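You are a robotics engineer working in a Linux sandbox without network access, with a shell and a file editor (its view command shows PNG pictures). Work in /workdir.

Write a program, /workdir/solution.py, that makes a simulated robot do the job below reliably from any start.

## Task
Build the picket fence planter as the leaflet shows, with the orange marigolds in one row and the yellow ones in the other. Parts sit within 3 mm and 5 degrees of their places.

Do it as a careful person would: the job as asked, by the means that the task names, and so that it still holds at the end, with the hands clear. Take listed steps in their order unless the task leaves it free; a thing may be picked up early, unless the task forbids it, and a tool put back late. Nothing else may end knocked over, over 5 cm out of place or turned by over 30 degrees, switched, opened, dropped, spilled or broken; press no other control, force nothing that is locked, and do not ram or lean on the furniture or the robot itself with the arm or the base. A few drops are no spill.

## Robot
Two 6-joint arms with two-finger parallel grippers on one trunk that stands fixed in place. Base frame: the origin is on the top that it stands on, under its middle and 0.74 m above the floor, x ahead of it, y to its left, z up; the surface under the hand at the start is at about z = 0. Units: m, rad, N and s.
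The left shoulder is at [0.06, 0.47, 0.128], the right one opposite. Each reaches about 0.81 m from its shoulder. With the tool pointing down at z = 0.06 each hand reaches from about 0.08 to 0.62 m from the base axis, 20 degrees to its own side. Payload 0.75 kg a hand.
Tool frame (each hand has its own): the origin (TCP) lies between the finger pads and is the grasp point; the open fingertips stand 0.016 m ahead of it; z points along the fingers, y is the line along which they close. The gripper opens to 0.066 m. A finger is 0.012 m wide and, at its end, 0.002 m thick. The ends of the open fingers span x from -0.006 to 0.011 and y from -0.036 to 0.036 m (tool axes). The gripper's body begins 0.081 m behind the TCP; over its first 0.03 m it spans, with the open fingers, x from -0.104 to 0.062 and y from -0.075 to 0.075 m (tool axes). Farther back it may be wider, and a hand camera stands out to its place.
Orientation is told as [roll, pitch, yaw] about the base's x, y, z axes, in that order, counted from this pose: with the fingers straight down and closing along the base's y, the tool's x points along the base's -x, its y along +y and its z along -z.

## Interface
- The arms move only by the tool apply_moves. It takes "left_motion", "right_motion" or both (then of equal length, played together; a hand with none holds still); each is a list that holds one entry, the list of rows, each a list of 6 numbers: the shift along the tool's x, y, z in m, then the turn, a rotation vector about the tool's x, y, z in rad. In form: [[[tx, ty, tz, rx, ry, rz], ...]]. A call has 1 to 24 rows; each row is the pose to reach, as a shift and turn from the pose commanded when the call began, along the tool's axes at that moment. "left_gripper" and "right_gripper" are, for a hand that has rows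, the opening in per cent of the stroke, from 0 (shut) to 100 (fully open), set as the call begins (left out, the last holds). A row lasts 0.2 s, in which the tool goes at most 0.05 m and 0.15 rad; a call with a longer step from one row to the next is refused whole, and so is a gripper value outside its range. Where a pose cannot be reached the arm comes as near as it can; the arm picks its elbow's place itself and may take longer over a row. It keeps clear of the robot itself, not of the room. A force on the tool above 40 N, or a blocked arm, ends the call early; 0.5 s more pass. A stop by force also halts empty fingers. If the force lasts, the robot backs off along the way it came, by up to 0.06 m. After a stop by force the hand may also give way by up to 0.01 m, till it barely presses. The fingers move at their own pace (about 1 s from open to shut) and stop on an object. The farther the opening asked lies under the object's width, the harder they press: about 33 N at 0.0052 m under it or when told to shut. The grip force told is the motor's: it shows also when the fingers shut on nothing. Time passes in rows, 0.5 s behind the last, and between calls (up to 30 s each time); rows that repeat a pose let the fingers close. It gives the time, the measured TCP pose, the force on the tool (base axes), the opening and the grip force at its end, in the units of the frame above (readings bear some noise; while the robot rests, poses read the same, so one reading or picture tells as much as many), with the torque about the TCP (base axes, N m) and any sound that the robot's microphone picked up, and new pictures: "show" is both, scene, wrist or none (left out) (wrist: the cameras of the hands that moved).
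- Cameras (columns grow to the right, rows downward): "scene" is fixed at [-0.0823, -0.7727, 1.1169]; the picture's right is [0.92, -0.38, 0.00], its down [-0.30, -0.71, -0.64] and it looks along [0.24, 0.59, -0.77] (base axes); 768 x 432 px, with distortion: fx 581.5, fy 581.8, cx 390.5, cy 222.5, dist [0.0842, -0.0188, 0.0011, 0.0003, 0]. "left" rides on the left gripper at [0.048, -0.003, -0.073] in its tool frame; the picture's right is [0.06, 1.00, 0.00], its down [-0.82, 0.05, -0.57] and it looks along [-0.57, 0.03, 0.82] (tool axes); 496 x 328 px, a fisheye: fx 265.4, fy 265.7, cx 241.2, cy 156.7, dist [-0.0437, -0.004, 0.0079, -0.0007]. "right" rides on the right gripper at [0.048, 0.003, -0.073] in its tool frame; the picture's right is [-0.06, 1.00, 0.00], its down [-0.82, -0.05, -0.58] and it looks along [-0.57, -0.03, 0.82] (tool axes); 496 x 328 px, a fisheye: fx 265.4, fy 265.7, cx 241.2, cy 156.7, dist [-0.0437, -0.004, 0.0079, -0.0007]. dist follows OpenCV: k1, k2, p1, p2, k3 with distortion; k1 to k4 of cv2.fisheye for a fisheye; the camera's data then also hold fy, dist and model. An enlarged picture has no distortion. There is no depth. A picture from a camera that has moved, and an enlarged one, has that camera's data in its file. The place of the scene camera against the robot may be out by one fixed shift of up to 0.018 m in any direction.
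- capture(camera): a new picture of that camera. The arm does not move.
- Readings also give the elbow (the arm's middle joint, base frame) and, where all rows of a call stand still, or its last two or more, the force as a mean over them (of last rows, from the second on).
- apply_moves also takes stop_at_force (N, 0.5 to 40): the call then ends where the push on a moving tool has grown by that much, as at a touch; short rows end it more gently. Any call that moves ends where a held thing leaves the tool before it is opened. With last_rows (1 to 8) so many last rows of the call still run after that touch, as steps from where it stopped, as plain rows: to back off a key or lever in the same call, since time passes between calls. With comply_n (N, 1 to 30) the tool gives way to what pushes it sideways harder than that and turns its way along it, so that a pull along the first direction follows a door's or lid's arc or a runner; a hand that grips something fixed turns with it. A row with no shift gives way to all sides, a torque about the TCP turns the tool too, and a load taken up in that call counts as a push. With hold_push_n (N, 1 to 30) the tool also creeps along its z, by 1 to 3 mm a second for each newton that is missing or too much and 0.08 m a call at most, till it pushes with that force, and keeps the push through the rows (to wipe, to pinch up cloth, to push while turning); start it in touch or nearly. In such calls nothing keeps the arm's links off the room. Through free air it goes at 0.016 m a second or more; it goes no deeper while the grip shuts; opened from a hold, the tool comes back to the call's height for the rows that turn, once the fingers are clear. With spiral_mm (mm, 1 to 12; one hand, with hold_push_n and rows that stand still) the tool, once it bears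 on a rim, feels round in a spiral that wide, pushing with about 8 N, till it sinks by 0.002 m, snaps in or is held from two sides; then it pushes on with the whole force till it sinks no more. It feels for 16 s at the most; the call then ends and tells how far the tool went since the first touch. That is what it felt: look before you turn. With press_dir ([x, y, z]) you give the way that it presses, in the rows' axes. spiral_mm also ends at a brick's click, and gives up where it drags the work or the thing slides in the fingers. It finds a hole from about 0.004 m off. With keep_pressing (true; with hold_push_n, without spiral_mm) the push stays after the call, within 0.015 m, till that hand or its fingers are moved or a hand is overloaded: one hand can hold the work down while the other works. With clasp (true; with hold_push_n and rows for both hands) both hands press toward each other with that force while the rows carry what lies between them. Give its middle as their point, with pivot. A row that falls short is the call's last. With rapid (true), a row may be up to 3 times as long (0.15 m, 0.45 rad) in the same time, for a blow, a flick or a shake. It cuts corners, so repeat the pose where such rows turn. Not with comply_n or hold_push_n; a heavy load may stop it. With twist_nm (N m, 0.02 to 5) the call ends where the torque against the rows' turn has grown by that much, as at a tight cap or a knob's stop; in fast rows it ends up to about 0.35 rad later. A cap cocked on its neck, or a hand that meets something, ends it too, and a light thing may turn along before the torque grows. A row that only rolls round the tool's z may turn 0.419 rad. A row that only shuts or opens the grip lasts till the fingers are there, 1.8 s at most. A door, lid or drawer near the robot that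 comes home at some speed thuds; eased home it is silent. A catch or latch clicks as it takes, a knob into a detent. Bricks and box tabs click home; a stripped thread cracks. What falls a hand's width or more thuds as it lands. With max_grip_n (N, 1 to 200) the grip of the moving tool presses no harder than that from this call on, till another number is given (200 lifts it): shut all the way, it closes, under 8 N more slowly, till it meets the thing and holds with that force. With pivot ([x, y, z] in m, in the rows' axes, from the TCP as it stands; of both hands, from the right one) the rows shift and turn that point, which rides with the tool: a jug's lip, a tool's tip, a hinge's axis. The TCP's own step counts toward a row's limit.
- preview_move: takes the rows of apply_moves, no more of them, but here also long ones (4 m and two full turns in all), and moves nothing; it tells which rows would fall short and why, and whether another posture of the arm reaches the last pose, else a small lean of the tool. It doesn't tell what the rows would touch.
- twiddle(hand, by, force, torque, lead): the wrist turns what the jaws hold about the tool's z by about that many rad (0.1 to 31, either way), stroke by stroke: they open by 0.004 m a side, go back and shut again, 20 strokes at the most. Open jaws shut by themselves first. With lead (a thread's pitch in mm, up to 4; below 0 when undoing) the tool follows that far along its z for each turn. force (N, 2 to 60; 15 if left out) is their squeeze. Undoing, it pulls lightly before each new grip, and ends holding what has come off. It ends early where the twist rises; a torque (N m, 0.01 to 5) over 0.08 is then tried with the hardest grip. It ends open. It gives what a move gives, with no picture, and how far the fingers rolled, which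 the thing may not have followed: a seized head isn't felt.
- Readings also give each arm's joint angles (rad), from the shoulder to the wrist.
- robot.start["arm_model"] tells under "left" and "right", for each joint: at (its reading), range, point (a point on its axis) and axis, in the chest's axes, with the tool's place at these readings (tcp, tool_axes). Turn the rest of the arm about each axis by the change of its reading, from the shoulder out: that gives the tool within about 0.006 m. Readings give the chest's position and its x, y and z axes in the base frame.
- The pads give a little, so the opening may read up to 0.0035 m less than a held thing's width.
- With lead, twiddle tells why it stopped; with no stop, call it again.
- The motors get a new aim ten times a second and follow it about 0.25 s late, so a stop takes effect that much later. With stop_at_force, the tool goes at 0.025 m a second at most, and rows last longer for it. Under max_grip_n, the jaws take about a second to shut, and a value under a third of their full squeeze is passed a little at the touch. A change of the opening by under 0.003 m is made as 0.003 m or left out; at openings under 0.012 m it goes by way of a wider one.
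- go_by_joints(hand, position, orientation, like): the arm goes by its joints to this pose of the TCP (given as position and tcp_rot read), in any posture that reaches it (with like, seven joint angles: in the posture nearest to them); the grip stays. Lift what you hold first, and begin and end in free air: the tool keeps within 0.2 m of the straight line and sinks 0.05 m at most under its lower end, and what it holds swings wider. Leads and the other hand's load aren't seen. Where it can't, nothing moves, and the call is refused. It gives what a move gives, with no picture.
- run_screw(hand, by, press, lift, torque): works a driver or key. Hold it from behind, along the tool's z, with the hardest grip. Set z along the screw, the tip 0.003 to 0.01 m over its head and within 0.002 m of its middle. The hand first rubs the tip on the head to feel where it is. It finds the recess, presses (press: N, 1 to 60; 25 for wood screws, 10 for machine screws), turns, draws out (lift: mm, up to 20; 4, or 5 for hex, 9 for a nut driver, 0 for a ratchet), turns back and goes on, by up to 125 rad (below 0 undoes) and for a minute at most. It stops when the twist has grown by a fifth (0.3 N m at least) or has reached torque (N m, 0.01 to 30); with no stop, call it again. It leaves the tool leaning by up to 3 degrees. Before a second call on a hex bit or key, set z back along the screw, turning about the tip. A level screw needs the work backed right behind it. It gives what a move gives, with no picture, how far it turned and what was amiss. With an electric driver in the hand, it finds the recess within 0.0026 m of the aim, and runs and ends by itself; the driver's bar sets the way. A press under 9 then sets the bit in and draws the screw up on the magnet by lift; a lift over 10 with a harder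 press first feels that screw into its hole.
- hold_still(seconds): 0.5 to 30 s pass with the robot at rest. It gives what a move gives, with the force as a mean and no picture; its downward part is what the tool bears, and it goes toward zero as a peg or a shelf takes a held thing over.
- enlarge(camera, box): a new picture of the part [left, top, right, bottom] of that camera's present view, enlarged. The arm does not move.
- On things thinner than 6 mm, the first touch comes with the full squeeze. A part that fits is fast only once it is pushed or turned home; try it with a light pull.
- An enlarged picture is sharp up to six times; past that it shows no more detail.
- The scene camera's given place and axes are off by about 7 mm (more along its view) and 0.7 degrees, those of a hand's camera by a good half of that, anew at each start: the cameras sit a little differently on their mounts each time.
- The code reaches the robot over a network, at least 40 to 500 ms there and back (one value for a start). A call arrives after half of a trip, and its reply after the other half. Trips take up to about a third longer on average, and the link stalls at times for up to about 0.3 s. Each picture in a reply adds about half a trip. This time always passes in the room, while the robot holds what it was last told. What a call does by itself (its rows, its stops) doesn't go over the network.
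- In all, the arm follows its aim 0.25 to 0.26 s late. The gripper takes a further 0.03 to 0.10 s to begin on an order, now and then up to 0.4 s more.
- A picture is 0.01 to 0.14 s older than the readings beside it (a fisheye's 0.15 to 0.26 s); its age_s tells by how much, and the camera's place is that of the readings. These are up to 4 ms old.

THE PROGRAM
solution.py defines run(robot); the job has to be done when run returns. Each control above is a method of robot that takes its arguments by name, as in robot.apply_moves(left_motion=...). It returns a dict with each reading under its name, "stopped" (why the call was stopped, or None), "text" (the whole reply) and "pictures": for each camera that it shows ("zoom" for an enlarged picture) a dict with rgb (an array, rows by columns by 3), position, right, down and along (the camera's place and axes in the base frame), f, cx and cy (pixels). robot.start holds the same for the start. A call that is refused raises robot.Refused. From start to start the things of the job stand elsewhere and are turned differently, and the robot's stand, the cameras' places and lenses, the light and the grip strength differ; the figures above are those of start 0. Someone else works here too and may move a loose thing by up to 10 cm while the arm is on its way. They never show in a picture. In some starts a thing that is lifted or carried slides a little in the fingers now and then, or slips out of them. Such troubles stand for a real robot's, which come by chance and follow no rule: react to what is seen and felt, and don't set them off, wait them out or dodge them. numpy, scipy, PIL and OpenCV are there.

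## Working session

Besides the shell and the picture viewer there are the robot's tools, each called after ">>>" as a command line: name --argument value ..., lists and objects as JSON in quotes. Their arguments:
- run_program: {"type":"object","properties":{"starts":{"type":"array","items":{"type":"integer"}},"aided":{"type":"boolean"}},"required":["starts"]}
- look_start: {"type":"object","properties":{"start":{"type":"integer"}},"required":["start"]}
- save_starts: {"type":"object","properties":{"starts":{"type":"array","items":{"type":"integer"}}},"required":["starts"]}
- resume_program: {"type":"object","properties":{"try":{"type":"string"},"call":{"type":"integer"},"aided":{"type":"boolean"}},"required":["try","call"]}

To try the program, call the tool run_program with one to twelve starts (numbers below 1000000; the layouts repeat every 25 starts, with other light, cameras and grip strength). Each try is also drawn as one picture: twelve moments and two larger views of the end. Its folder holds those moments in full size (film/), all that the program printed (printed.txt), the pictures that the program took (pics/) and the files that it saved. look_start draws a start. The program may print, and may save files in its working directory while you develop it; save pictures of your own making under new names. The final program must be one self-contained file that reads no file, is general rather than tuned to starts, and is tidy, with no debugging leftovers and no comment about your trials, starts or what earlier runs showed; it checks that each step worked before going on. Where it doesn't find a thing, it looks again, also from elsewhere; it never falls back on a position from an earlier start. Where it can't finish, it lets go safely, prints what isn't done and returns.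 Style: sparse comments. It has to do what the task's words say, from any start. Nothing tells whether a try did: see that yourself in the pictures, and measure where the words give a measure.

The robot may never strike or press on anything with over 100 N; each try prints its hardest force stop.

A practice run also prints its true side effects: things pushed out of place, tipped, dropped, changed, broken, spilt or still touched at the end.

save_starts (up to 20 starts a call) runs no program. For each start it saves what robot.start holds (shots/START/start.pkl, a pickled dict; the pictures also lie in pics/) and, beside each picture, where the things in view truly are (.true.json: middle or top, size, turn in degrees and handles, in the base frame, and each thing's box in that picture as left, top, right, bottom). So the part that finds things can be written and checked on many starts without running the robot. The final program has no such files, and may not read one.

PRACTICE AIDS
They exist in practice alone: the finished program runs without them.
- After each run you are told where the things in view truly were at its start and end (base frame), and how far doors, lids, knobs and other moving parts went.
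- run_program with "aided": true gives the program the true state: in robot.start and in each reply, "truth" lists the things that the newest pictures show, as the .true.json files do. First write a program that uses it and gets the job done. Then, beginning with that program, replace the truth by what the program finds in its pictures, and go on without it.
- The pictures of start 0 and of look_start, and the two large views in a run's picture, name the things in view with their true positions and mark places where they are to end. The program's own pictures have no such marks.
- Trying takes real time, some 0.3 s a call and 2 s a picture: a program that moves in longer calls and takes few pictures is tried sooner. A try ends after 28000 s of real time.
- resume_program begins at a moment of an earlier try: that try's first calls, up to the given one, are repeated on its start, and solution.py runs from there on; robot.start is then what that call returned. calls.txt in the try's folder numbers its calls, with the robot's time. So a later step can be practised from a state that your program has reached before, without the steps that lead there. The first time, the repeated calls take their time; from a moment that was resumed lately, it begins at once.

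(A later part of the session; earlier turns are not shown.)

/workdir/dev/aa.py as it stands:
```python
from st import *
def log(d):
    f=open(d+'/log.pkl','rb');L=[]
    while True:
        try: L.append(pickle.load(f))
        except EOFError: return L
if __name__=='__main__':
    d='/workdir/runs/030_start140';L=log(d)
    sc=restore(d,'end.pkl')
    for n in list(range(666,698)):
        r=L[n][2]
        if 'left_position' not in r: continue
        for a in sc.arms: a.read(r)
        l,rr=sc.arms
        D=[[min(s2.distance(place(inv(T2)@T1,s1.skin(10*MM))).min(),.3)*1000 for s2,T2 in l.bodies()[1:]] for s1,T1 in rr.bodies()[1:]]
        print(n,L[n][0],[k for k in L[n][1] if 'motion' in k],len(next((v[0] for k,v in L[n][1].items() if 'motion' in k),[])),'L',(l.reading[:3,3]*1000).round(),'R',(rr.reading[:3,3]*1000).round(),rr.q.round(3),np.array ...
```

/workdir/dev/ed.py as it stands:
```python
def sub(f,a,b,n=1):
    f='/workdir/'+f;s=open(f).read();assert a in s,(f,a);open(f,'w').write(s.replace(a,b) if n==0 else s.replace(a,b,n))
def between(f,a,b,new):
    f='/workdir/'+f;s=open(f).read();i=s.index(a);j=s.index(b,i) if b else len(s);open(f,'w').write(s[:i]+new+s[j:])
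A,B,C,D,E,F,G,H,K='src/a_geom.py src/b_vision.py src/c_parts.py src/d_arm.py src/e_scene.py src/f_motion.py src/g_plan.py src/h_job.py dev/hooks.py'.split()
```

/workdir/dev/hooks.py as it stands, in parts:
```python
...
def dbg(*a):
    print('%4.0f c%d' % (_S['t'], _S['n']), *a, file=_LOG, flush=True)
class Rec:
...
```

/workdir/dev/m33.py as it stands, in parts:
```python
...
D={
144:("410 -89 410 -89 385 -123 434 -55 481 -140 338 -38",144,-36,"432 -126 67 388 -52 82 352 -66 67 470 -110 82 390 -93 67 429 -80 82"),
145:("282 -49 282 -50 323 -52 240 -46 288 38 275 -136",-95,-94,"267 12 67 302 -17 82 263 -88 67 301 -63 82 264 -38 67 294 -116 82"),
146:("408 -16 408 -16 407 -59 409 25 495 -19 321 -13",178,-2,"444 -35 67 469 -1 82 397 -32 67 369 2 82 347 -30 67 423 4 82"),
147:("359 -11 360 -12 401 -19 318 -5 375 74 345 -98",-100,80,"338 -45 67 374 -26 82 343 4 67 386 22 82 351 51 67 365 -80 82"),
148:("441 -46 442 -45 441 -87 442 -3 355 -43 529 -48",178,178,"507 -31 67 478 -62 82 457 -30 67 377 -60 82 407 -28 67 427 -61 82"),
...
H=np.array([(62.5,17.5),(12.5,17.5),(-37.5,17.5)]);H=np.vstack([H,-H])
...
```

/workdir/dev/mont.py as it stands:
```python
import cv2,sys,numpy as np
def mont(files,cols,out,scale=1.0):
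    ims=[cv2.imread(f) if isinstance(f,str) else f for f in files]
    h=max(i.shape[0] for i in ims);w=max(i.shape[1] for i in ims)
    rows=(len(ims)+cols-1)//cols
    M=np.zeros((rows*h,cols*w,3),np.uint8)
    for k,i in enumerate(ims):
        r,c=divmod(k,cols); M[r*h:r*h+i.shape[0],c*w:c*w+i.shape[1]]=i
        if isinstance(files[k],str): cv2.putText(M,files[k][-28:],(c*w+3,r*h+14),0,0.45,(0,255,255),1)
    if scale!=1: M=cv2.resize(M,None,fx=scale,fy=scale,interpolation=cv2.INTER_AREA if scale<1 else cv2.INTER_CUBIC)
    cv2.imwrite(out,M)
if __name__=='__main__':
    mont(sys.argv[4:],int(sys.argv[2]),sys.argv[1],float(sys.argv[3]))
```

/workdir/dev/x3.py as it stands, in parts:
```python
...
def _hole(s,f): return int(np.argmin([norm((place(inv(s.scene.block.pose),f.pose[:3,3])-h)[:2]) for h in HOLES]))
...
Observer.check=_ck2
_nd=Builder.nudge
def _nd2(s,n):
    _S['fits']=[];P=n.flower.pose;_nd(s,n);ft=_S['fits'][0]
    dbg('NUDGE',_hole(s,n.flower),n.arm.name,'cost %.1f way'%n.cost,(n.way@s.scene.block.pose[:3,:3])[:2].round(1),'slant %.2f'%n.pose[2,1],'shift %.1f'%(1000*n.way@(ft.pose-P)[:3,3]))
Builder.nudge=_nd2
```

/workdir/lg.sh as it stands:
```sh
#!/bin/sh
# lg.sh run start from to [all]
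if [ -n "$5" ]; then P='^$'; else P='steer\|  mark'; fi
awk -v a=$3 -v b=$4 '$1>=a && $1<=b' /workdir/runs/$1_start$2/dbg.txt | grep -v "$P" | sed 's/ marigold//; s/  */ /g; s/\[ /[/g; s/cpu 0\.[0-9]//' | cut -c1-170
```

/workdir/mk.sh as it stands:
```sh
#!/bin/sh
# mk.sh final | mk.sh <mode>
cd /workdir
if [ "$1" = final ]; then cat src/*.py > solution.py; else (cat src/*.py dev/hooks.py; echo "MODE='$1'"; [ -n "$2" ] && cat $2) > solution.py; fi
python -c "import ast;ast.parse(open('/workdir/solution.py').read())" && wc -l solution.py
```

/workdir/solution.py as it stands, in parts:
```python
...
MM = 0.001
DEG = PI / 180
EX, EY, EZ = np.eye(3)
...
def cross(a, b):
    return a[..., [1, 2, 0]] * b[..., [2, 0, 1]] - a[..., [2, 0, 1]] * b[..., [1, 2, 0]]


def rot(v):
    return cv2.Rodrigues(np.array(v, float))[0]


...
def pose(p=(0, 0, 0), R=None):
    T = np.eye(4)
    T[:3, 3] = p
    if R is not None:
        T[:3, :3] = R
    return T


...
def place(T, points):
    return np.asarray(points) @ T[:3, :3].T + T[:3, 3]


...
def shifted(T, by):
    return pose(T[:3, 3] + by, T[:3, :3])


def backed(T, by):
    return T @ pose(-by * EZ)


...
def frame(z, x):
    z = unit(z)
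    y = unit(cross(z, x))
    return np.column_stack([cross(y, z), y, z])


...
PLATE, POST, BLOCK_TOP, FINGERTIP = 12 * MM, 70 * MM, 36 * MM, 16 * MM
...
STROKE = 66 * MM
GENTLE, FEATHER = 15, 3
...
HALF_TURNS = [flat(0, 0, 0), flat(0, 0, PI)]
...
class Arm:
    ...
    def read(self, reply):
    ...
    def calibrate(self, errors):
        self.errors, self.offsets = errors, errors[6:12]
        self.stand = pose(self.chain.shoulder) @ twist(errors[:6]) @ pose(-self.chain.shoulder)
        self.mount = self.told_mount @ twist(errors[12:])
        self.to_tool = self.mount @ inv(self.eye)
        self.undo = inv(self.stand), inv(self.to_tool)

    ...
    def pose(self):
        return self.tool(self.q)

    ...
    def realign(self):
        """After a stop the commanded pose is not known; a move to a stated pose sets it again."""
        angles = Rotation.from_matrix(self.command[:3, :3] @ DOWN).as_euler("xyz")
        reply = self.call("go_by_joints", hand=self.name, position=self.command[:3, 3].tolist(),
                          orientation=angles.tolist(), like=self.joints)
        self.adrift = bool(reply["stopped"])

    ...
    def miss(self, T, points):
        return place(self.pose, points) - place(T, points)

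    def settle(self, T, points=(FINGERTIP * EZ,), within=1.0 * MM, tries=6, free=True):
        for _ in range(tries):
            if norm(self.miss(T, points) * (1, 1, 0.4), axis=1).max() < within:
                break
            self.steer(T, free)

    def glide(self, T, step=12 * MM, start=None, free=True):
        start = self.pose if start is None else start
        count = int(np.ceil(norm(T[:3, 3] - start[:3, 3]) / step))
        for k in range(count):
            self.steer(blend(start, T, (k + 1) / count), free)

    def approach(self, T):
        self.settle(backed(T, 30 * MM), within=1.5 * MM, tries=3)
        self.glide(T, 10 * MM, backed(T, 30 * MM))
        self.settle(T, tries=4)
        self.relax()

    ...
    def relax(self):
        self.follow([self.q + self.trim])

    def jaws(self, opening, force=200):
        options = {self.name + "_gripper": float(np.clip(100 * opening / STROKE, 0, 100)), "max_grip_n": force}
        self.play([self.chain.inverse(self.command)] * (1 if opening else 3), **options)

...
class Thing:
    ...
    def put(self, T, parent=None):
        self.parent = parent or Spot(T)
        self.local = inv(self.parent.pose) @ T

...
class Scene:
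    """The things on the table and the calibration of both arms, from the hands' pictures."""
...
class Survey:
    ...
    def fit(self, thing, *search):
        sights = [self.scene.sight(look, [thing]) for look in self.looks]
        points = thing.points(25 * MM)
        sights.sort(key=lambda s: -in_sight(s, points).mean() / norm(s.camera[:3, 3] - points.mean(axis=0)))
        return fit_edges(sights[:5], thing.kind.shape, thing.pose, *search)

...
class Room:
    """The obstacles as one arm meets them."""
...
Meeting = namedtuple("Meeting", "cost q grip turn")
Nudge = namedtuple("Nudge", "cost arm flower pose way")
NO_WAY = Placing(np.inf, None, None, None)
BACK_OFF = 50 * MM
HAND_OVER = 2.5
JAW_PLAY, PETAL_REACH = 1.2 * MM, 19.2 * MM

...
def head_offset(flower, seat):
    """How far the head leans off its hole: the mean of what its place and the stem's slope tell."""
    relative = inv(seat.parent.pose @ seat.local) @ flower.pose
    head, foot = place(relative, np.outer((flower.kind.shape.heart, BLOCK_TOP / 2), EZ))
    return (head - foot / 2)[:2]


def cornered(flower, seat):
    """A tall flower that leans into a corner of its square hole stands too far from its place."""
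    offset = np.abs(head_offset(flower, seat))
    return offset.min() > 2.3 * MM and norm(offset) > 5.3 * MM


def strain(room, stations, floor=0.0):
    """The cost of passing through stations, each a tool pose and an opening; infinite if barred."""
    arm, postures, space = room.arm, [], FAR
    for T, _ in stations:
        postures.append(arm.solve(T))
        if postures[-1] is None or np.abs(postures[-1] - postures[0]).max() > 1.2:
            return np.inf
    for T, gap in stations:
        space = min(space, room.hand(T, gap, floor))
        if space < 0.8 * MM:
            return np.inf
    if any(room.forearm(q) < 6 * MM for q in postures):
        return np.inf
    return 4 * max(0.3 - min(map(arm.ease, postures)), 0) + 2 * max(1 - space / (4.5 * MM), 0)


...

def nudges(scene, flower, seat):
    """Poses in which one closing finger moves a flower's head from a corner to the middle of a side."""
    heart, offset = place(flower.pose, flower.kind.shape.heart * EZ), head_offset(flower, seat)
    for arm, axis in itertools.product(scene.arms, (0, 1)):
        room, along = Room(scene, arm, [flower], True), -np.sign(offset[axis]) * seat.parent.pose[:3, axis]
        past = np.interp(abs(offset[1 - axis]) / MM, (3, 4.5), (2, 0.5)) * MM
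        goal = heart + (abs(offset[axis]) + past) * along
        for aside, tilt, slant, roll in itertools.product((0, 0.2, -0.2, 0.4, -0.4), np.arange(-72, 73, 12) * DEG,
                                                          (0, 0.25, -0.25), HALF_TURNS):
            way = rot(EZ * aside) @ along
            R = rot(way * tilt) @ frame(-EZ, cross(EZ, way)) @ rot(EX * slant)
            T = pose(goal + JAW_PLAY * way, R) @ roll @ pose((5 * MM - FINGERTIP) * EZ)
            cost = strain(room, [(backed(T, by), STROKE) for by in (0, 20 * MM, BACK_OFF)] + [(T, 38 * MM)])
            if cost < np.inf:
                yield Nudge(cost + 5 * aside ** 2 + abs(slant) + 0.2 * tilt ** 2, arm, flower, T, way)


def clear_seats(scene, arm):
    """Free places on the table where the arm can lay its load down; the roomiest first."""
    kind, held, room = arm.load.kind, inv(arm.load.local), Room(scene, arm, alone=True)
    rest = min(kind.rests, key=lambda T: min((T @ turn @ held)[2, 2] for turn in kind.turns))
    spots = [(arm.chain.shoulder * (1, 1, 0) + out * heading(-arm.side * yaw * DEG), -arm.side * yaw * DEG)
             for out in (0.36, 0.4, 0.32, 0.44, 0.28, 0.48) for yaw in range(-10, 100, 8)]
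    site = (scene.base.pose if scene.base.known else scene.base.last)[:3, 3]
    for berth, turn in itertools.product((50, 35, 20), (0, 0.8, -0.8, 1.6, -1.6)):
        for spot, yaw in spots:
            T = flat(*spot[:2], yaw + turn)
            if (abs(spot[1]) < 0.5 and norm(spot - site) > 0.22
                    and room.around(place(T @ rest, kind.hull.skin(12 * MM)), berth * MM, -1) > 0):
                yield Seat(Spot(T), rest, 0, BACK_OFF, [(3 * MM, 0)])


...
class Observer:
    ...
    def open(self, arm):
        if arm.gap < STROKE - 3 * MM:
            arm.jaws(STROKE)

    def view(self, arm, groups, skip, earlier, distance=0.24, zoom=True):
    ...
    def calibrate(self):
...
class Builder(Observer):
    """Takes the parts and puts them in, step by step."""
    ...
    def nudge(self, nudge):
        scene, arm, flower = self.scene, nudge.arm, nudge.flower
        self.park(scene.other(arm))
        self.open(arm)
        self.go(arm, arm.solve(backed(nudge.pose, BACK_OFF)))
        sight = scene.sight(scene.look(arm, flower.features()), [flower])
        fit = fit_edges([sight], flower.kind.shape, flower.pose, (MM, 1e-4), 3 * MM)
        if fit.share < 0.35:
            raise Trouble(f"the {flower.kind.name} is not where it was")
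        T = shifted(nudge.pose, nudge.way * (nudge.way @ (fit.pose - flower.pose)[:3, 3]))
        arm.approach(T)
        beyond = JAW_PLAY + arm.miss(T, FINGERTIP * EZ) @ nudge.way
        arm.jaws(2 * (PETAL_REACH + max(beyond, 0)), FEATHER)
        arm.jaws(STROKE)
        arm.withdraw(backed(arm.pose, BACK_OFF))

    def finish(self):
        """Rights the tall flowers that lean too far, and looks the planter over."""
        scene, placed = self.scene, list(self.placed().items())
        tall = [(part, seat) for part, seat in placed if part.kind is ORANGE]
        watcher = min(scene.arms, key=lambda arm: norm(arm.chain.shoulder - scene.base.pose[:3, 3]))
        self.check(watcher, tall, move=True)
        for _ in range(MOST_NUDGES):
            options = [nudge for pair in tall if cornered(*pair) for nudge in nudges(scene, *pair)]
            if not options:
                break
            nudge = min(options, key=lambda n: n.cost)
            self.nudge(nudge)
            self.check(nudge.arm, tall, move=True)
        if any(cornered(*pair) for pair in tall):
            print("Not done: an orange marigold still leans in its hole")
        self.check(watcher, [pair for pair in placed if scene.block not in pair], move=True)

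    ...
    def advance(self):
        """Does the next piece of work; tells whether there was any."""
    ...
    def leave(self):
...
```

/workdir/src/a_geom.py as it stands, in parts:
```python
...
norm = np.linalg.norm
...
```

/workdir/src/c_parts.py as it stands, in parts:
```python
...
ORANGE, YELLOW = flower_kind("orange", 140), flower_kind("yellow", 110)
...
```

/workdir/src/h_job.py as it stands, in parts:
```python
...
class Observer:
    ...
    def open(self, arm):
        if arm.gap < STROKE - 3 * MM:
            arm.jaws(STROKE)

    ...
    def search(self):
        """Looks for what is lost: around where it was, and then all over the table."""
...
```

View /workdir/runs/033_start148/film.png

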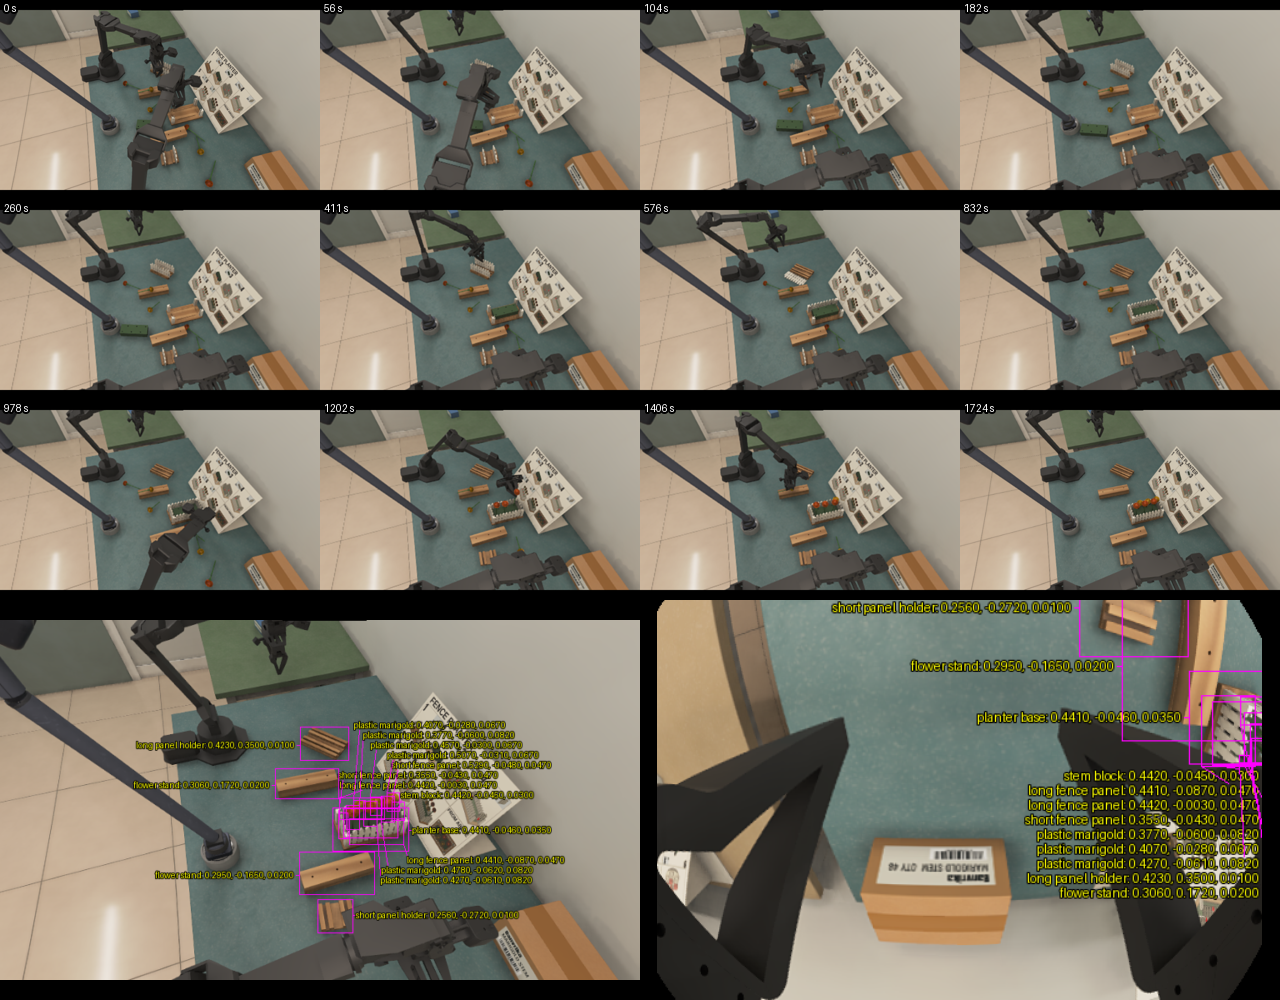

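```bash
cd /workdir/dev && grep -h FINAL ../runs/025_start*/dbg.txt | cut -c1-230; grep -n "class Flower" -A48 ../src/c_parts.py ../src/b_vision.py ../src/a_geom.py | cut -d- -f3- | head -80; grep -n "HOLES\b.*=\|BLOCK_TOP.*=\|^BLOCK\b" -A2 ../src/c_parts.py
```

```text
1523 c906 FINAL 3[ 6.1 -1.7] 4[-4.8  0.6] 5[-5.1  0.6] true 3[ 3.  -1.4]3 4[-2.7  0.5]3 5[-2.7 -1. ]3
1525 c921 FINAL 0[6.7 0.6] 1[-3.4 -1.3] 2[-4.2  2.1] true 0[2.2 0.6]3 1[-2.2 -1.1]3 2[-3.1  0.9]3
1543 c855 FINAL 0[ 4.6 -2. ] 1[ 4.6 -0.4] 2[ 4.6 -2.5] true 0[ 2.8 -0.6]3 1[2.8 0.2]3 2[ 2.8 -0.9]3
1325 c843 FINAL 0[ 6. -1.] 1[ 4.7 -0.9] 2[ 6.1 -0.9] true 0[ 2.5 -0.5]3 1[ 1.5 -0.5]2 2[ 2.5 -0.5]3
1680 c922 FINAL 3[-6.  -1.3] 4[-5.7  0.8] 5[-6.3  1.6] true 3[-3.1 -1.5]3 4[-2.1  1. ]3 5[-3.1  1.2]3
1423 c891 FINAL 0[-5.7  1. ] 1[-1.1 -6.4] 2[5.5 1. ] true 0[-1.5  0.5]3 1[ 0.5 -2.5]3 2[3.5 1.5]3
1278 c833 FINAL 0[ 5.8 -2.6] 1[-5.2  2.1] 2[-4.8  2.3] true 0[ 2.7 -1.8]3 1[-2.9  1.8]3 2[-2.4  0.9]3
1489 c844 FINAL 3[-6.   1.8] 4[-5.8 -1.1] 5[ 4.9 -0.6] true 3[-3.5  0.5]3 4[-2.5 -1.5]3 5[ 2.5 -0.5]3
6:PLATE, POST, BLOCK_TOP, FINGERTIP = 12 * MM, 70 * MM, 36 * MM, 16 * MM
7-PICKET_PITCH = 18.7 * MM
8-STROKE = 66 * MM
--
10:HOLES = [side * vec(x, 17.5, 0) * MM + BLOCK_TOP * EZ for side in (1, -1) for x in (62.5, 12.5, -37.5)]
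11-Grip = namedtuple("Grip", "pose width loose opening cost force", defaults=(200,))
12-Kind = namedtuple("Kind", "name shape hull patches grips turns rests", defaults=((), (), (), ()))
--
181:BLOCK = box_kind("stem block", "green", 75, 28, 36, HOLES,
182-                 top_grips([(x, 15) for x in range(-45, 46, 15)], (56, 64, 66)) + side_grips(35, 18, (36, 50, 56)))
183-STAND = box_kind("flower stand", "wood", 100, 25, 40)
```

```bash
cd /workdir/dev && python - <<'EOF'
import pickle,glob,numpy as np
from aa import log
L=log('/workdir/runs/'+sorted(glob.glob('/workdir/runs/025_start*'))[0].split('/')[-1])
for n,k,r in L[::-1]:
    if r.get('truth') and n=='capture':
        for t in r['truth']:
            if 'mari' in t['name'] or 'block' in t['name']: print(t)
        break
EOF
```

```text
{'name': 'stem block', 'centre': [0.206, -0.028, 0.03], 'size': [0.15, 0.056, 0.036], 'yaw': 94.0, 'tilt': 0, 'foot_top_z': [0.012, 0.048]}
{'name': 'plastic marigold', 'centre': [0.226, -0.091, 0.067], 'size': [0.036, 0.036, 0.11], 'yaw': -53.0, 'tilt': 4, 'foot_top_z': [0.011, 0.123]}
{'name': 'plastic marigold', 'centre': [0.183, 0.03, 0.082], 'size': [0.036, 0.036, 0.14], 'yaw': 65.0, 'tilt': 3, 'foot_top_z': [0.011, 0.153]}
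{'name': 'plastic marigold', 'centre': [0.219, 0.008, 0.067], 'size': [0.036, 0.036, 0.11], 'yaw': -54.0, 'tilt': 3, 'foot_top_z': [0.011, 0.123]}
{'name': 'plastic marigold', 'centre': [0.188, -0.014, 0.082], 'size': [0.036, 0.036, 0.14], 'yaw': 138.0, 'tilt': 3, 'foot_top_z': [0.011, 0.153]}
{'name': 'plastic marigold', 'centre': [0.222, -0.039, 0.067], 'size': [0.036, 0.036, 0.11], 'yaw': 20.0, 'tilt': 3, 'foot_top_z': [0.011, 0.123]}
{'name': 'plastic marigold', 'centre': [0.19, -0.064, 0.082], 'size': [0.036, 0.036, 0.14], 'yaw': 106.0, 'tilt': 3, 'foot_top_z': [0.011, 0.153]}
```

```bash
cd /workdir/dev && python - <<'EOF'
import glob,numpy as np
from aa import log
L=log(sorted(glob.glob('/workdir/runs/025_start*'))[0])
for n,k,r in L[::-1]:
    if n=='enlarge': print([x for x in r if len(x)<25][:20],[list(p) for p in r['pictures'].values()],r.get('truth',[None])[:1]);break
from m33 import D,H
from lib import *
print(ORANGE.shape.heart,YELLOW.shape.heart)
R_=[]
for s,(p,yb,yk,f) in D.items():
    P=np.array(p.split(),float).reshape(-1,2);F=np.array(f.split(),float).reshape(-1,3)
    d=P[4]-P[5];y=np.degrees(np.arctan2(d[1],d[0]));w=lambda a:(a-yk+90)%180-90
    y=yk+np.clip(np.mean([w(y),w(yb),0]),-.5,.5);c,n=np.cos(np.radians(y)),np.sin(np.radians(y));R=np.array([[c,-n],[n,c]])
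    G=(F[:,:2]-P[1])@R;i=np.linalg.norm(G[:,None]-H,axis=2).argmin(1);E=G-H[i]
    print(s,' '.join('%s%d(%4.1f %4.1f)'%('YO'[int(F[j,2]>75)],i[j],*E[j]) for j in np.lexsort((i,-F[:,2]))))
    R_+=[(F[j,2]>75,i[j]%3,*(E[j]*(1 if i[j]<3 else -1))) for j in range(6)]
R_=np.array(R_);O=R_[R_[:,0]>0];Y=R_[R_[:,0]==0]
a=np.sort(abs(O[:,2:]),1);print('orange major',a[:,1].mean(),a[:,1].std(),'minor rms',np.sqrt((a[:,0]**2).mean()))
a=abs(Y[:,2:]);print('yellow',a.mean(0),a.std(0),np.median(a))
for h in range(3):
    o=O[(O[:,1]==h)&(abs(O[:,2])>abs(O[:,3]))];y=Y[Y[:,1]==h]
    print(h,np.mean(np.r_[o[:,2]-2.6*np.sign(o[:,2]),y[:,2]-1.85*np.sign(y[:,2])]).round(2),np.mean(y[:,3]-1.85*np.sign(y[:,3])).round(2))
EOF
grep -n "class Stalk\|class Bloom\|heart" ../src/[abc]_*.py | head -20
```

```text
['stopped', 'truth', 'pictures'] [['position', 'right', 'down', 'along', 'f', 'cx', 'cy', 'age_s']] [{'name': 'planter base', 'centre': [0.206, -0.028, 0.035], 'size': [0.2, 0.11, 0.07], 'yaw': -86.0, 'tilt': 0, 'foot_top_z': [0.0, 0.07]}]
0.1265 0.0965
144 O0(-1.6  0.6) O1(-2.4  0.9) O2(-2.0 -0.4) Y3( 2.0  2.2) Y4(-1.4  2.5) Y5( 2.0  0.4)
145 O0( 2.4 -0.4) O1(-1.0  2.4) O2( 3.1 -0.1) Y3( 1.8 -2.2) Y4( 1.9 -1.4) Y5( 1.9  1.5)
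146 O0(-2.1 -0.4) O1( 1.8  3.0) O2(-2.1 -0.9) Y3( 2.0  1.4) Y4( 2.1  1.1) Y5(-0.9 -0.2)
147 O3(-3.6  0.8) O4( 1.1  1.3) O5( 0.5 -2.2) Y0(-2.0  2.3) Y1( 0.3  2.0) Y2( 1.2 -1.5)
148 O0( 2.0 -0.4) O1( 2.0 -1.0) O2( 1.0 -1.7) Y3(-2.0  1.4) Y4(-2.0  2.0) Y5(-2.0  1.7)
149 O0( 2.2  2.3) O1(-3.0  1.1) O2(-2.5  1.5) Y3( 1.4 -1.5) Y4(-2.0  2.3) Y5(-1.7 -1.5)
150 O3(-1.7  1.8) O4(-1.7  0.4) O5( 3.5  0.7) Y0( 2.7 -1.9) Y1( 2.6 -1.5) Y2(-1.3  2.2)
151 O3( 1.4 -2.8) O4( 0.8  2.4) O5(-2.5  0.5) Y0( 1.6 -2.8) Y1(-0.1 -1.7) Y2( 1.8 -1.2)
152 O3(-2.8 -1.4) O4( 2.3  1.2) O5( 2.8 -0.1) Y0(-2.0 -1.1) Y1( 1.7  2.0) Y2(-1.9 -1.9)
153 O0(-1.7  1.0) O1( 2.3  1.6) O2(-2.7  0.2) Y3(-1.4  2.9) Y4( 1.6  2.4) Y5(-2.3 -2.2)
154 O3( 2.1 -0.2) O4( 0.0 -2.7) O5(-2.7 -1.0) Y0( 1.1  2.0) Y1(-0.1  1.7) Y2( 1.5 -1.9)
155 O3(-2.9  0.6) O4(-1.9 -0.7) O5( 3.1  2.1) Y0(-1.2 -0.7) Y1(-1.7 -1.5) Y2(-2.1 -2.3)
orange major 2.391054952735537 0.5302651683963346 minor rms 1.0369934557418112
yellow [1.6455 1.7514] [0.594  0.5951] 1.8290242081033483
0 0.17 0.09
1 0.01 -0.06
2 -0.06 0.09
../src/c_parts.py:16:class Stalk(Shape):
../src/c_parts.py:27:        self.colour, self.neck, self.heart = colour, stem[-1, 0] * MM, (length - 13.5) * MM
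../src/c_parts.py:45:        far = (eye - self.heart * EZ) / self.BALL
../src/c_parts.py:47:        points = np.vstack([out * r + z * EZ, self.heart * EZ + unit(rim + far / (far @ far)) * self.BALL])
../src/c_parts.py:134:    grips += [grip(shape.heart, lean, roll, (30, 44, 50), 1.0) for lean in (-35, -15, 7, 30, 55) for roll in HALF_TURNS]
../src/c_parts.py:135:    tilt = np.arcsin(16 * MM / shape.heart)
```

```bash
cd /workdir/dev; cat > nz.py <<'EOF'
import re,glob,sys,numpy as np
def P(s): return {int(h):np.array(v.split(),float) for h,v in re.findall(r'(\d)\[([^\]]*)\]',s)}
R=[];same=[];nat=[]
for d in sorted(glob.glob('/workdir/runs/%s_start*'%sys.argv[1])):
    last=None;n=None
    for l in open(d+'/dbg.txt'):
        if ' LEAN' in l:
            c=P(l.split('true')[0])
            if last is None: nat+=list(c.values())
            if n:
                h,w,t=n;k=int(abs(w[1])>abs(w[0]));s=-np.sign(w[k]);o=np.sign(last[h][1-k])
                R.append((last[h][k]*s,c[h][k]*s,last[h][1-k]*o,c[h][1-k]*o));print(d[-3:],h,'xy'[k],np.array(R[-1]),t)
                same+=[c[j]-last[j] for j in c if j!=h]
            last=c
        if ' NUDGE' in l: n=int(l.split()[3]),np.array(re.search(r'\[(.*?)\]',l)[1].split(),float),' '.join(l.split()[4:])
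R=np.array(R);print(len(R),R.mean(0),R.std(0),'repeat',np.std(same,0)/2**.5,np.median(np.abs(same),0)*1.48/2**.5)
print(np.sort(np.abs(nat),1).tolist())
EOF
python nz.py 030
```

```text
132 3 y [5.1 2.7 5.8 5.7] right cost 0.0 way [0. 1.] slant -0.00 shift -0.3
132 3 y [ 2.7 -0.6  5.7  6.4] right cost 0.0 way [0. 1.] slant -0.00 shift 1.3
132 4 y [5.5 0.7 6.3 5.5] right cost 0.0 way [0. 1.] slant -0.00 shift 0.3
132 5 y [ 5.6 -0.8  6.   6.5] right cost 0.0 way [0. 1.] slant -0.00 shift -0.4
133 5 y [ 4.8 -1.   5.3  5.1] left cost 0.0 way [-0. -1.] slant -0.00 shift -0.1
133 4 y [6.4 0.4 6.  6. ] left cost 0.0 way [0. 1.] slant -0.00 shift -0.1
133 3 y [6.5 0.7 6.1 6.4] left cost 0.1 way [0. 1.] slant -0.00 shift 0.2
134 0 y [ 5.3 -2.1  5.7  6. ] right cost 0.0 way [-0. 1.] slant 0.00 shift -0.7
134 2 y [ 5.6 -2.5  5.8  5.4] left cost 0.0 way [-0. 1.] slant 0.00 shift 0.5
134 2 y [ 2.5 -4.7  5.4  5.4] left cost 0.0 way [ 0. -1.] slant -0.00 shift 0.3
134 2 y [ 4.7 -2.   5.4  5.3] left cost 0.0 way [-0. 1.] slant 0.00 shift -0.5
135 2 y [ 4.9 -1.5  6.5  6.4] right cost 0.0 way [0. 1.] slant -0.00 shift -0.3
135 0 y [5.4 1.5 5.6 5.8] right cost 0.0 way [0. 1.] slant 0.00 shift -0.4
135 1 y [ 5.3 -1.3  5.   5.2] right cost 0.0 way [0. 1.] slant -0.00 shift -0.4
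136 0 y [ 5.1 -0.4  5.6  6.1] right cost 0.0 way [-0. -1.] slant -0.00 shift 0.2
136 1 y [6.2 0.3 5.9 5.6] right cost 0.0 way [-0. -1.] slant 0.00 shift 0.4
136 2 y [5.  0.6 6.6 6.6] left cost 0.0 way [0. 1.] slant 0.00 shift -0.1
137 0 y [ 5.2 -0.   4.9  5.5] right cost 0.0 way [ 0. -1.] slant 0.00 shift 0.7
137 1 y [6.  0.6 5.7 5.5] right cost 0.0 way [ 0. -1.] slant 0.00 shift 0.1
137 2 y [ 6.1 -2.2  4.1  5. ] right cost 0.0 way [ 0. -1.] slant 0.00 shift 0.1
138 0 y [ 5.5 -0.3  6.3  6.4] right cost 0.0 way [ 0. -1.] slant 0.00 shift 0.5
138 1 y [ 6.1 -0.3  5.4  5.3] right cost 0.0 way [-0. 1.] slant 0.00 shift -0.4
138 2 y [ 5.1 -1.1  5.7  5.8] right cost 0.0 way [ 0. -1.] slant 0.00 shift -0.1
139 3 y [3.8 1.  4.9 5.6] right cost 0.0 way [-0. -1.] slant 0.00 shift -0.6
139 4 y [6.6 1.  5.8 6.2] right cost 0.0 way [0. 1.] slant -0.00 shift 0.2
139 3 y [3.7 4.2 5.7 5.4] right cost 0.0 way [-0. -1.] slant 0.00 shift -0.6
139 3 y [ 4.2 -0.6  5.4  5.8] right cost 0.0 way [-0. -1.] slant 0.00 shift -0.4
139 5 y [7.3 0.7 5.8 5.7] right cost 0.0 way [0. 1.] slant -0.00 shift 0.5
140 3 y [ 4.2 -2.2  5.5  5.7] right cost 0.0 way [ 0. -1.] slant 0.00 shift 0.6
140 4 y [6.9 1.1 5.5 5.2] right cost 0.0 way [-0. 1.] slant 0.00 shift -0.6
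140 3 y [ 2.7 -4.4  5.5  5.5] right cost 0.0 way [-0. 1.] slant 0.00 shift 0.2
140 3 y [4.4 0.6 5.5 5.6] right cost 0.0 way [ 0. -1.] slant 0.00 shift 0.4
140 5 y [ 6.  -0.5  5.6  5.7] right cost 0.0 way [-0. 1.] slant 0.00 shift -0.2
141 0 y [ 5.7 -2.   5.7  6. ] right cost 0.0 way [-0. 1.] slant 0.00 shift 0.7
141 1 y [ 5.3 -2.5  5.6  5.6] right cost 0.0 way [-0. 1.] slant 0.00 shift 0.1
141 1 y [2.5 1.7 5.6 5.7] right cost 0.0 way [ 0. -1.] slant 0.00 shift 0.5
141 2 y [ 5.4 -1.5  5.6  5.5] right cost 0.0 way [-0. 1.] slant 0.00 shift -0.7
142 3 y [4.4 4.8 5.5 5.5] right cost 0.0 way [ 0. -1.] slant -0.00 shift -0.8
142 3 y [4.8 0.1 5.5 5.2] right cost 0.0 way [ 0. -1.] slant -0.00 shift -0.7
142 4 y [ 3.9 -1.3  5.7  5.7] right cost 0.0 way [ 0. -1.] slant -0.00 shift 1.3
142 5 y [6.2 2.4 5.9 5.9] right cost 0.0 way [-0. 1.] slant -0.00 shift -0.1
142 5 y [ 2.4 -0.3  5.9  6.2] right cost 0.0 way [-0. 1.] slant -0.00 shift 0.0
143 2 y [4.8 1.3 5.4 5.7] right cost 0.0 way [-0. -1.] slant 0.00 shift -0.2
143 1 y [5.2 5.6 3.8 4.2] right cost 0.0 way [-0. -1.] slant 0.00 shift 0.2
143 1 y [ 5.6 -0.8  4.2  4.6] right cost 0.0 way [-0. -1.] slant 0.00 shift 0.3
143 0 y [5.6 5.3 5.8 5.7] right cost 0.1 way [-0. -1.] slant 0.00 shift 0.5
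143 0 y [5.3 0.2 5.7 6. ] right cost 0.1 way [-0. -1.] slant 0.00 shift 0.1
47 [5.05319149 0.01276596 5.57234043 5.67659574] [1.15276745 2.13816555 0.52620768 0.47049669] repeat [0.43248639 0.34074204] [0.20930361 0.31395541]
[[5.1, 5.8], [5.6, 6.0], [5.6, 6.1], [6.0, 6.4], [5.5, 6.4], [4.8, 5.3], [5.3, 5.7], [0.4, 5.6], [5.1, 5.8], [5.0, 5.6], [5.1, 5.3], [4.9, 6.5], [5.1, 5.6], [5.7, 6.1], [5.1, 6.3], [4.9, 5.2], [5.9, 5.9], [3.8, 6.2], [5.5, 6.3], [5.3, 6.0], [5.0, 5.7], [3.8, 4.9], [5.8, 6.7], [4.9, 7.1], [4.2, 5.5], [4.8, 7.5], [1.8, 6.4], [5.7, 5.7], [5.6, 6.2], [5.2, 5.8], [4.4, 5.5], [4.4, 6.0], [6.1, 6.6], [5.5, 5.8], [3.6, 5.2], [4.8, 5.4]]
```

```bash
cd /workdir/dev && cp ../solution.py ../old/solution_033.py && diff -rq ../src ../old/src9; grep -n "FEATHER" ../src/*.py && python - <<'EOF'
from ed import *
sub(G,'Nudge = namedtuple("Nudge", "cost arm flower pose way")','Nudge = namedtuple("Nudge", "cost arm flower pose shift")')
sub(G,'JAW_PLAY, PETAL_REACH = 1.2 * MM, 19.2 * MM','FULL_LEAN, SLIGHT_LEAN = 5.6 * MM, 2.3 * MM')
between(G,'def cornered(','def strain(','''def leans(flower, seat):
    """Whether a tall flower, resting on the rim of its hole, has its middle too far from its place."""
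    return norm(np.interp(np.abs(head_offset(flower, seat)), (0, FULL_LEAN), (0.8 * MM, 2.7 * MM))) > 2.8 * MM


''')
between(G,'def nudges(','def clear_seats(','''def nudges(scene, flower, seat):
    """Ways to pinch a flower's head and shift it just past upright, which centres its foot in the hole."""
    heart, offset = place(flower.pose, flower.kind.shape.heart * EZ), head_offset(flower, seat)
    lean = np.abs(offset)
    travel = np.where(lean > 0.6 * FULL_LEAN, -SLIGHT_LEAN - (lean + FULL_LEAN) / 2, SLIGHT_LEAN - lean)
    shift = seat.parent.pose[:3, :2] @ (np.sign(offset) * travel)
    for arm in scene.arms:
        room = Room(scene, arm, [flower], True)
        for aside, tilt, slant, roll in itertools.product((0, 0.2, -0.2, 0.4, -0.4), np.arange(-72, 73, 12) * DEG,
                                                          (0, 0.25, -0.25), HALF_TURNS):
            across = rot(EZ * aside) @ seat.parent.pose[:3, 1]
            R = rot(across * tilt) @ frame(-EZ, cross(EZ, across)) @ rot(EX * slant)
            T = pose(heart, R) @ roll @ pose((7 * MM - FINGERTIP) * EZ)
            cost = strain(room, [(backed(end, by), STROKE) for end in (T, shifted(T, shift)) for by in (0, 20 * MM, BACK_OFF)]
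                          + [(T, 30 * MM)])
            if cost < np.inf:
                yield Nudge(cost + aside ** 2 + abs(slant) + 0.2 * tilt ** 2, arm, flower, T, shift)


''')
between(H,'        T = shifted(nudge.pose, nudge.way','        arm.jaws(STROKE)\n        arm.withdraw','''        across = np.outer(nudge.pose[:3, 1], nudge.pose[:3, 1])
        T = shifted(nudge.pose, across @ (fit.pose - flower.pose)[:3, 3])
        arm.approach(T)
        arm.jaws(0, FEATHER)
        goal = shifted(arm.pose, nudge.shift - across @ arm.miss(T, FINGERTIP * EZ))
        arm.glide(goal, 4 * MM)
        arm.settle(goal, tries=2)
        arm.relax()
''')
sub(H,'cornered(*pair)','leans(*pair)',0)
s=open('x3.py').read()
s=s[:s.index('_nd=Builder.nudge')]+'''_nd=Builder.nudge
def _nd2(s,n):
    _S['fits']=[];P=n.flower.pose;_nd(s,n);ft=_S['fits'][0]
    dbg('NUDGE',_hole(s,n.flower),n.arm.name,'cost %.1f by'%n.cost,(1000*n.shift@s.scene.block.pose[:3,:3])[:2].round(1),'down %.2f'%-n.pose[2,2],'seen %.1f'%(1000*n.pose[:3,1]@(ft.pose-P)[:3,3]))
Builder.nudge=_nd2
'''
open('x3.py','w').write(s)
open('mkx.py','w').write('''import base64,sys
# mkx.py RUN_startN : dev/x9.py resumes at the start of finish()
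d='/workdir/runs/'+sys.argv[1]
b=base64.b64encode(open(d+'/end.pkl','rb').read()).decode()
open('/workdir/dev/x9.py','w').write(open('/workdir/dev/x3.py').read()+"""
import base64
_BLOB="%s"
def run(robot):
    robot.start['pictures']={c:robot.capture(camera=c)['pictures'][c] for c in ('left','right')}
    b=Builder(Rec(robot));sc=b.scene;S=pickle.loads(base64.b64decode(_BLOB));b.calibrated=True
    Scene.adjust=lambda *a:None
    for a,(e,eye) in zip(sc.arms,S['arms']): a.eye=eye;a.calibrate(e)
    for t,T in zip(sc.things,S['things']):
        if T is not None: t.put(T)
    for a in sc.arms: a.command=a.reading;a.realign()
    try: b.advance()
    except Exception: print(traceback.format_exc()[-500:])
    b.leave()
"""%b)
print([l.split()[1] for l in open(d+'/dbg.txt') if 'SEATED yellow' in l][-1])
''')
EOF
python mkx.py 030_start132; cd .. && ./mk.sh full dev/x9.py
```

```text
../src/c_parts.py:9:GENTLE, FEATHER = 15, 3
../src/h_job.py:386:        arm.jaws(2 * (PETAL_REACH + max(beyond, 0)), FEATHER)
c794
2192 solution.py
```

>>> resume_program --try "030_start132" --call 794 --aided true

```text
start 132: the program ran to its end; ended at 1813 s after 317 calls; force stops 0; side effects: none; picture: runs/034_start132/film.png
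truly, at the start (base frame, m): planter base middle [0.461, -0.051, 0.035], turned -122.0 degrees; stem block middle [0.296, -0.096, 0.018], turned -96.0 degrees; long fence panel middle [0.247, 0.281, 0.043], turned -123.0 degrees; long fence panel middle [0.294, 0.25, 0.043], turned -123.0 degrees; short fence panel middle [0.459, -0.357, 0.043], turned -84.0 degrees; short fence panel middle [0.515, -0.351, 0.043], turned -84.0 degrees; plastic marigold middle [0.17, -0.089, 0.012], turned 122.0 degrees; plastic marigold middle [0.287, 0.029, 0.01], turned -93.0 degrees; plastic marigold middle [0.215, 0.079, 0.011], turned -130.0 degrees; plastic marigold middle [0.52, -0.214, 0.01], turned -79.0 degrees; plastic marigold middle [0.178, -0.357, 0.011], turned 52.0 degrees; plastic marigold middle [0.116, -0.201, 0.011], turned 64.0 degrees; flower stand middle [0.35, -0.22, 0.02], turned 3.0 degrees; flower stand middle [0.307, 0.123, 0.02], turned -4.0 degrees; long panel holder middle [0.27, 0.265, 0.01], turned -123.0 degrees; short panel holder middle [0.487, -0.354, 0.01], turned -84.0 degrees
truly, at the end (base frame, m): planter base middle [0.462, -0.049, 0.035], turned -123.0 degrees; stem block middle [0.462, -0.049, 0.03], turned -122.0 degrees; long fence panel middle [0.428, -0.026, 0.047], turned -123.0 degrees; long fence panel middle [0.498, -0.071, 0.047], turned -123.0 degrees; short fence panel middle [0.51, 0.024, 0.047], turned 147.0 degrees; short fence panel middle [0.415, -0.122, 0.047], turned 147.0 degrees; plastic marigold middle [0.478, 0.012, 0.067], turned -32.0 degrees; plastic marigold middle [0.445, -0.114, 0.082], turned 42.0 degrees; plastic marigold middle [0.425, -0.072, 0.067], turned 147.0 degrees; plastic marigold middle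 [0.472, -0.073, 0.082], turned -122.0 degrees; plastic marigold middle [0.451, -0.03, 0.067], turned 93.0 degrees; plastic marigold middle [0.494, -0.027, 0.082], turned 65.0 degrees; long panel holder middle [0.273, 0.264, 0.01], turned -123.0 degrees; short panel holder middle [0.493, -0.354, 0.01], turned -84.0 degrees; flower stand middle [0.35, -0.22, 0.02], turned 3.0 degrees; flower stand middle [0.307, 0.123, 0.02], turned -4.0 degrees
inish
    self.check(nudge.arm, tall, move=True)
    ~~~~~~~~~~^^^^^^^^^^^^^^^^^^^^^^^^^^^^
  File "solution.py", line 2171, in _ck2
    _ck(s,w,placed,move)
    ~~~^^^^^^^^^^^^^^^^^
  File "solution.py", line 2112, in new
    t = time.process_time(); r = old(*a, **k)
                                 ~~~^^^^^^^^^
  File "solution.py", line 1759, in check
    raise Trouble(f"the {placed[0][0].kind.name} does not sit in its place")
<run_path>.Trouble: the orange marigold does not sit in its place
```

```bash
cd /workdir; grep "LEAN\|NUDGE\|TROUBLE\|!!" runs/034_start132/dbg.txt | sed 's/  */ /g' | cut -c1-150; dev/lg.sh 034 132 0 9999 all | awk '/jaws/{n++} n>=1 && n<=4' | grep "steer\|jaws" | cut -c1-70 | head -32; tail -8 runs/034_start132/dbg.txt | sed 's/  */ /g'| cut -c1-150
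```

```text
1391 c10 LEAN 3[-6.4 -5.4] 4[-5.9 -5. ] 5[-6.1 -6.3] true 3[-3.2 -2.5]4 4[-2.7 -3.1]4 5[-2.8 -2.9]4
1427 c35 NUDGE 3 right cost 0.0 by [8.3 7.8] down 0.98 seen -0.2
1436 c42 LEAN 3[2.6 5. ] 4[-5.6 -5.9] 5[-5.5 -6.3] true 3[2.1 2.1]3 4[-2.7 -3.1]4 5[-2.8 -2.9]4
1466 c63 NUDGE 3 right cost 0.0 by [-0.3 -7.6] down 0.98 seen -0.2
1476 c70 LEAN 3[4.5 3.8] 4[-4.7 -7.2] 5[-4.8 -6.9] true 3[1.9 3.2]4 4[-3.1 -2.9]4 5[-3.7 -2.6]4
1504 c90 NUDGE 3 right cost 0.0 by [-7.3 -7. ] down 0.98 seen -1.1
1512 c97 LEAN 3[-4.7 -4.5] 4[-5.3 -6.9] 5[-5.3 -6.7] true 3[-1.8 -0.3]3 4[-2.2 -2.3]4 5[-2.8 -2.1]4
1542 c119 NUDGE 3 right cost 0.0 by [7.5 7.4] down 0.98 seen -1.1
1556 c127 LEAN 3[5.5 3.6] 4[-5.1 -4.6] 5[-5.6 -5.6] true 3[3. 2.7]3 4[-1.9 -2.6]4 5[-2. -2.3]4
1591 c151 NUDGE 3 right cost 0.0 by [-7.9 -6.9] down 0.98 seen 0.1
1599 c158 LEAN 3[-3.7 2.8] 4[-5. -7.3] 5[-5.7 -6.9] true 3[-1.7 3.3]3 4[-2.2 -2.3]4 5[-2.8 -2.1]4
1631 c182 NUDGE 4 right cost 0.0 by [7.6 8.8] down 0.91 seen 1.3
1639 c189 LEAN 3[-4.4 4.6] 4[ 3. -6.3] 5[-5.9 -1.8] true 3[-2. 3.]4 4[ 1.7 -2.6]4 5[-2.2 -0.1]3
1669 c210 NUDGE 3 right cost 0.0 by [ 7.3 -7.4] down 0.98 seen -0.0
1676 c217 LEAN 3[ 2.3 -3.2] 4[ 4. -7.2] 5[-4.9 -6.1] true 3[ 0.9 -0.9]1 4[ 1.4 -2.4]4 5[-2.8 -2.1]4
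1711 c243 NUDGE 4 right cost 0.0 by [-7.1 8.7] down 0.91 seen 0.6
1720 c250 LEAN 3[2.5 5.9] 4[-5.5 2.2] 5[-5.9 3.3] true 3[1.6 3. ]3 4[-2.4 1.9]3 5[-2.5 2.1]3
1752 c273 NUDGE 3 right cost 0.0 by [-0.2 -8.1] down 0.98 seen -0.1
1760 c280 LEAN 3[4.3 3.8] 4[-5.6 -7.8] 5[-6.8 1.7] true 3[2.4 2.3]4 4[-1.7 -3.2]4 5[-1.9 2. ]4
1794 c306 NUDGE 3 right cost 0.0 by [-7.2 -7. ] down 0.98 seen -0.1
1810 c314 TROUBLE the orange marigold does not sit in its place ['advance', 'finish', '_ck2', 'check']
1803 c310 check orange marigold OK sh 0.73 n 215 last 0.77/110 tries 2 [-1.7 1.6 -0.6 80.4 89.8 -0.5] fit031.jpg
1803 c310 check orange marigold OK sh 0.73 n 185 last 0.86/90 tries 2 [ 0.1 -0.2 -1. -1.3 -9.5 -7.7] fit032.jpg
1803 c310 check orange marigold OK sh 0.76 n 172 last 0.79/75 tries 2 [ 1.4 -1.7 -0.7 -14.2 -26.5 -20.1] fit033.jpg
1806 c312 mark base sh 0.72 n 394 [ 0. 0.7 -0. 1.6 0.9 1.5] 
1806 c312 check orange marigold OK sh 0.78 n 320 last 0.90/105 tries 2 [ 0.5 -0.2 0.4 -1.1 -2.6 0. ] fit034.jpg
1810 c314 mark base sh 0.63 n 562 [ 0.2 -0.2 0.1 0.3 -2. 0.5] 
1810 c314 check orange marigold OK sh 0.76 n 416 last 0.75/96 tries 2 [-0.5 -0. 0. -0.4 3.1 -0. ] fit035.jpg
1810 c314 TROUBLE the orange marigold does not sit in its place ['advance', 'finish', '_ck2', 'check']bash: dev/lg.sh: No such file or directory
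```

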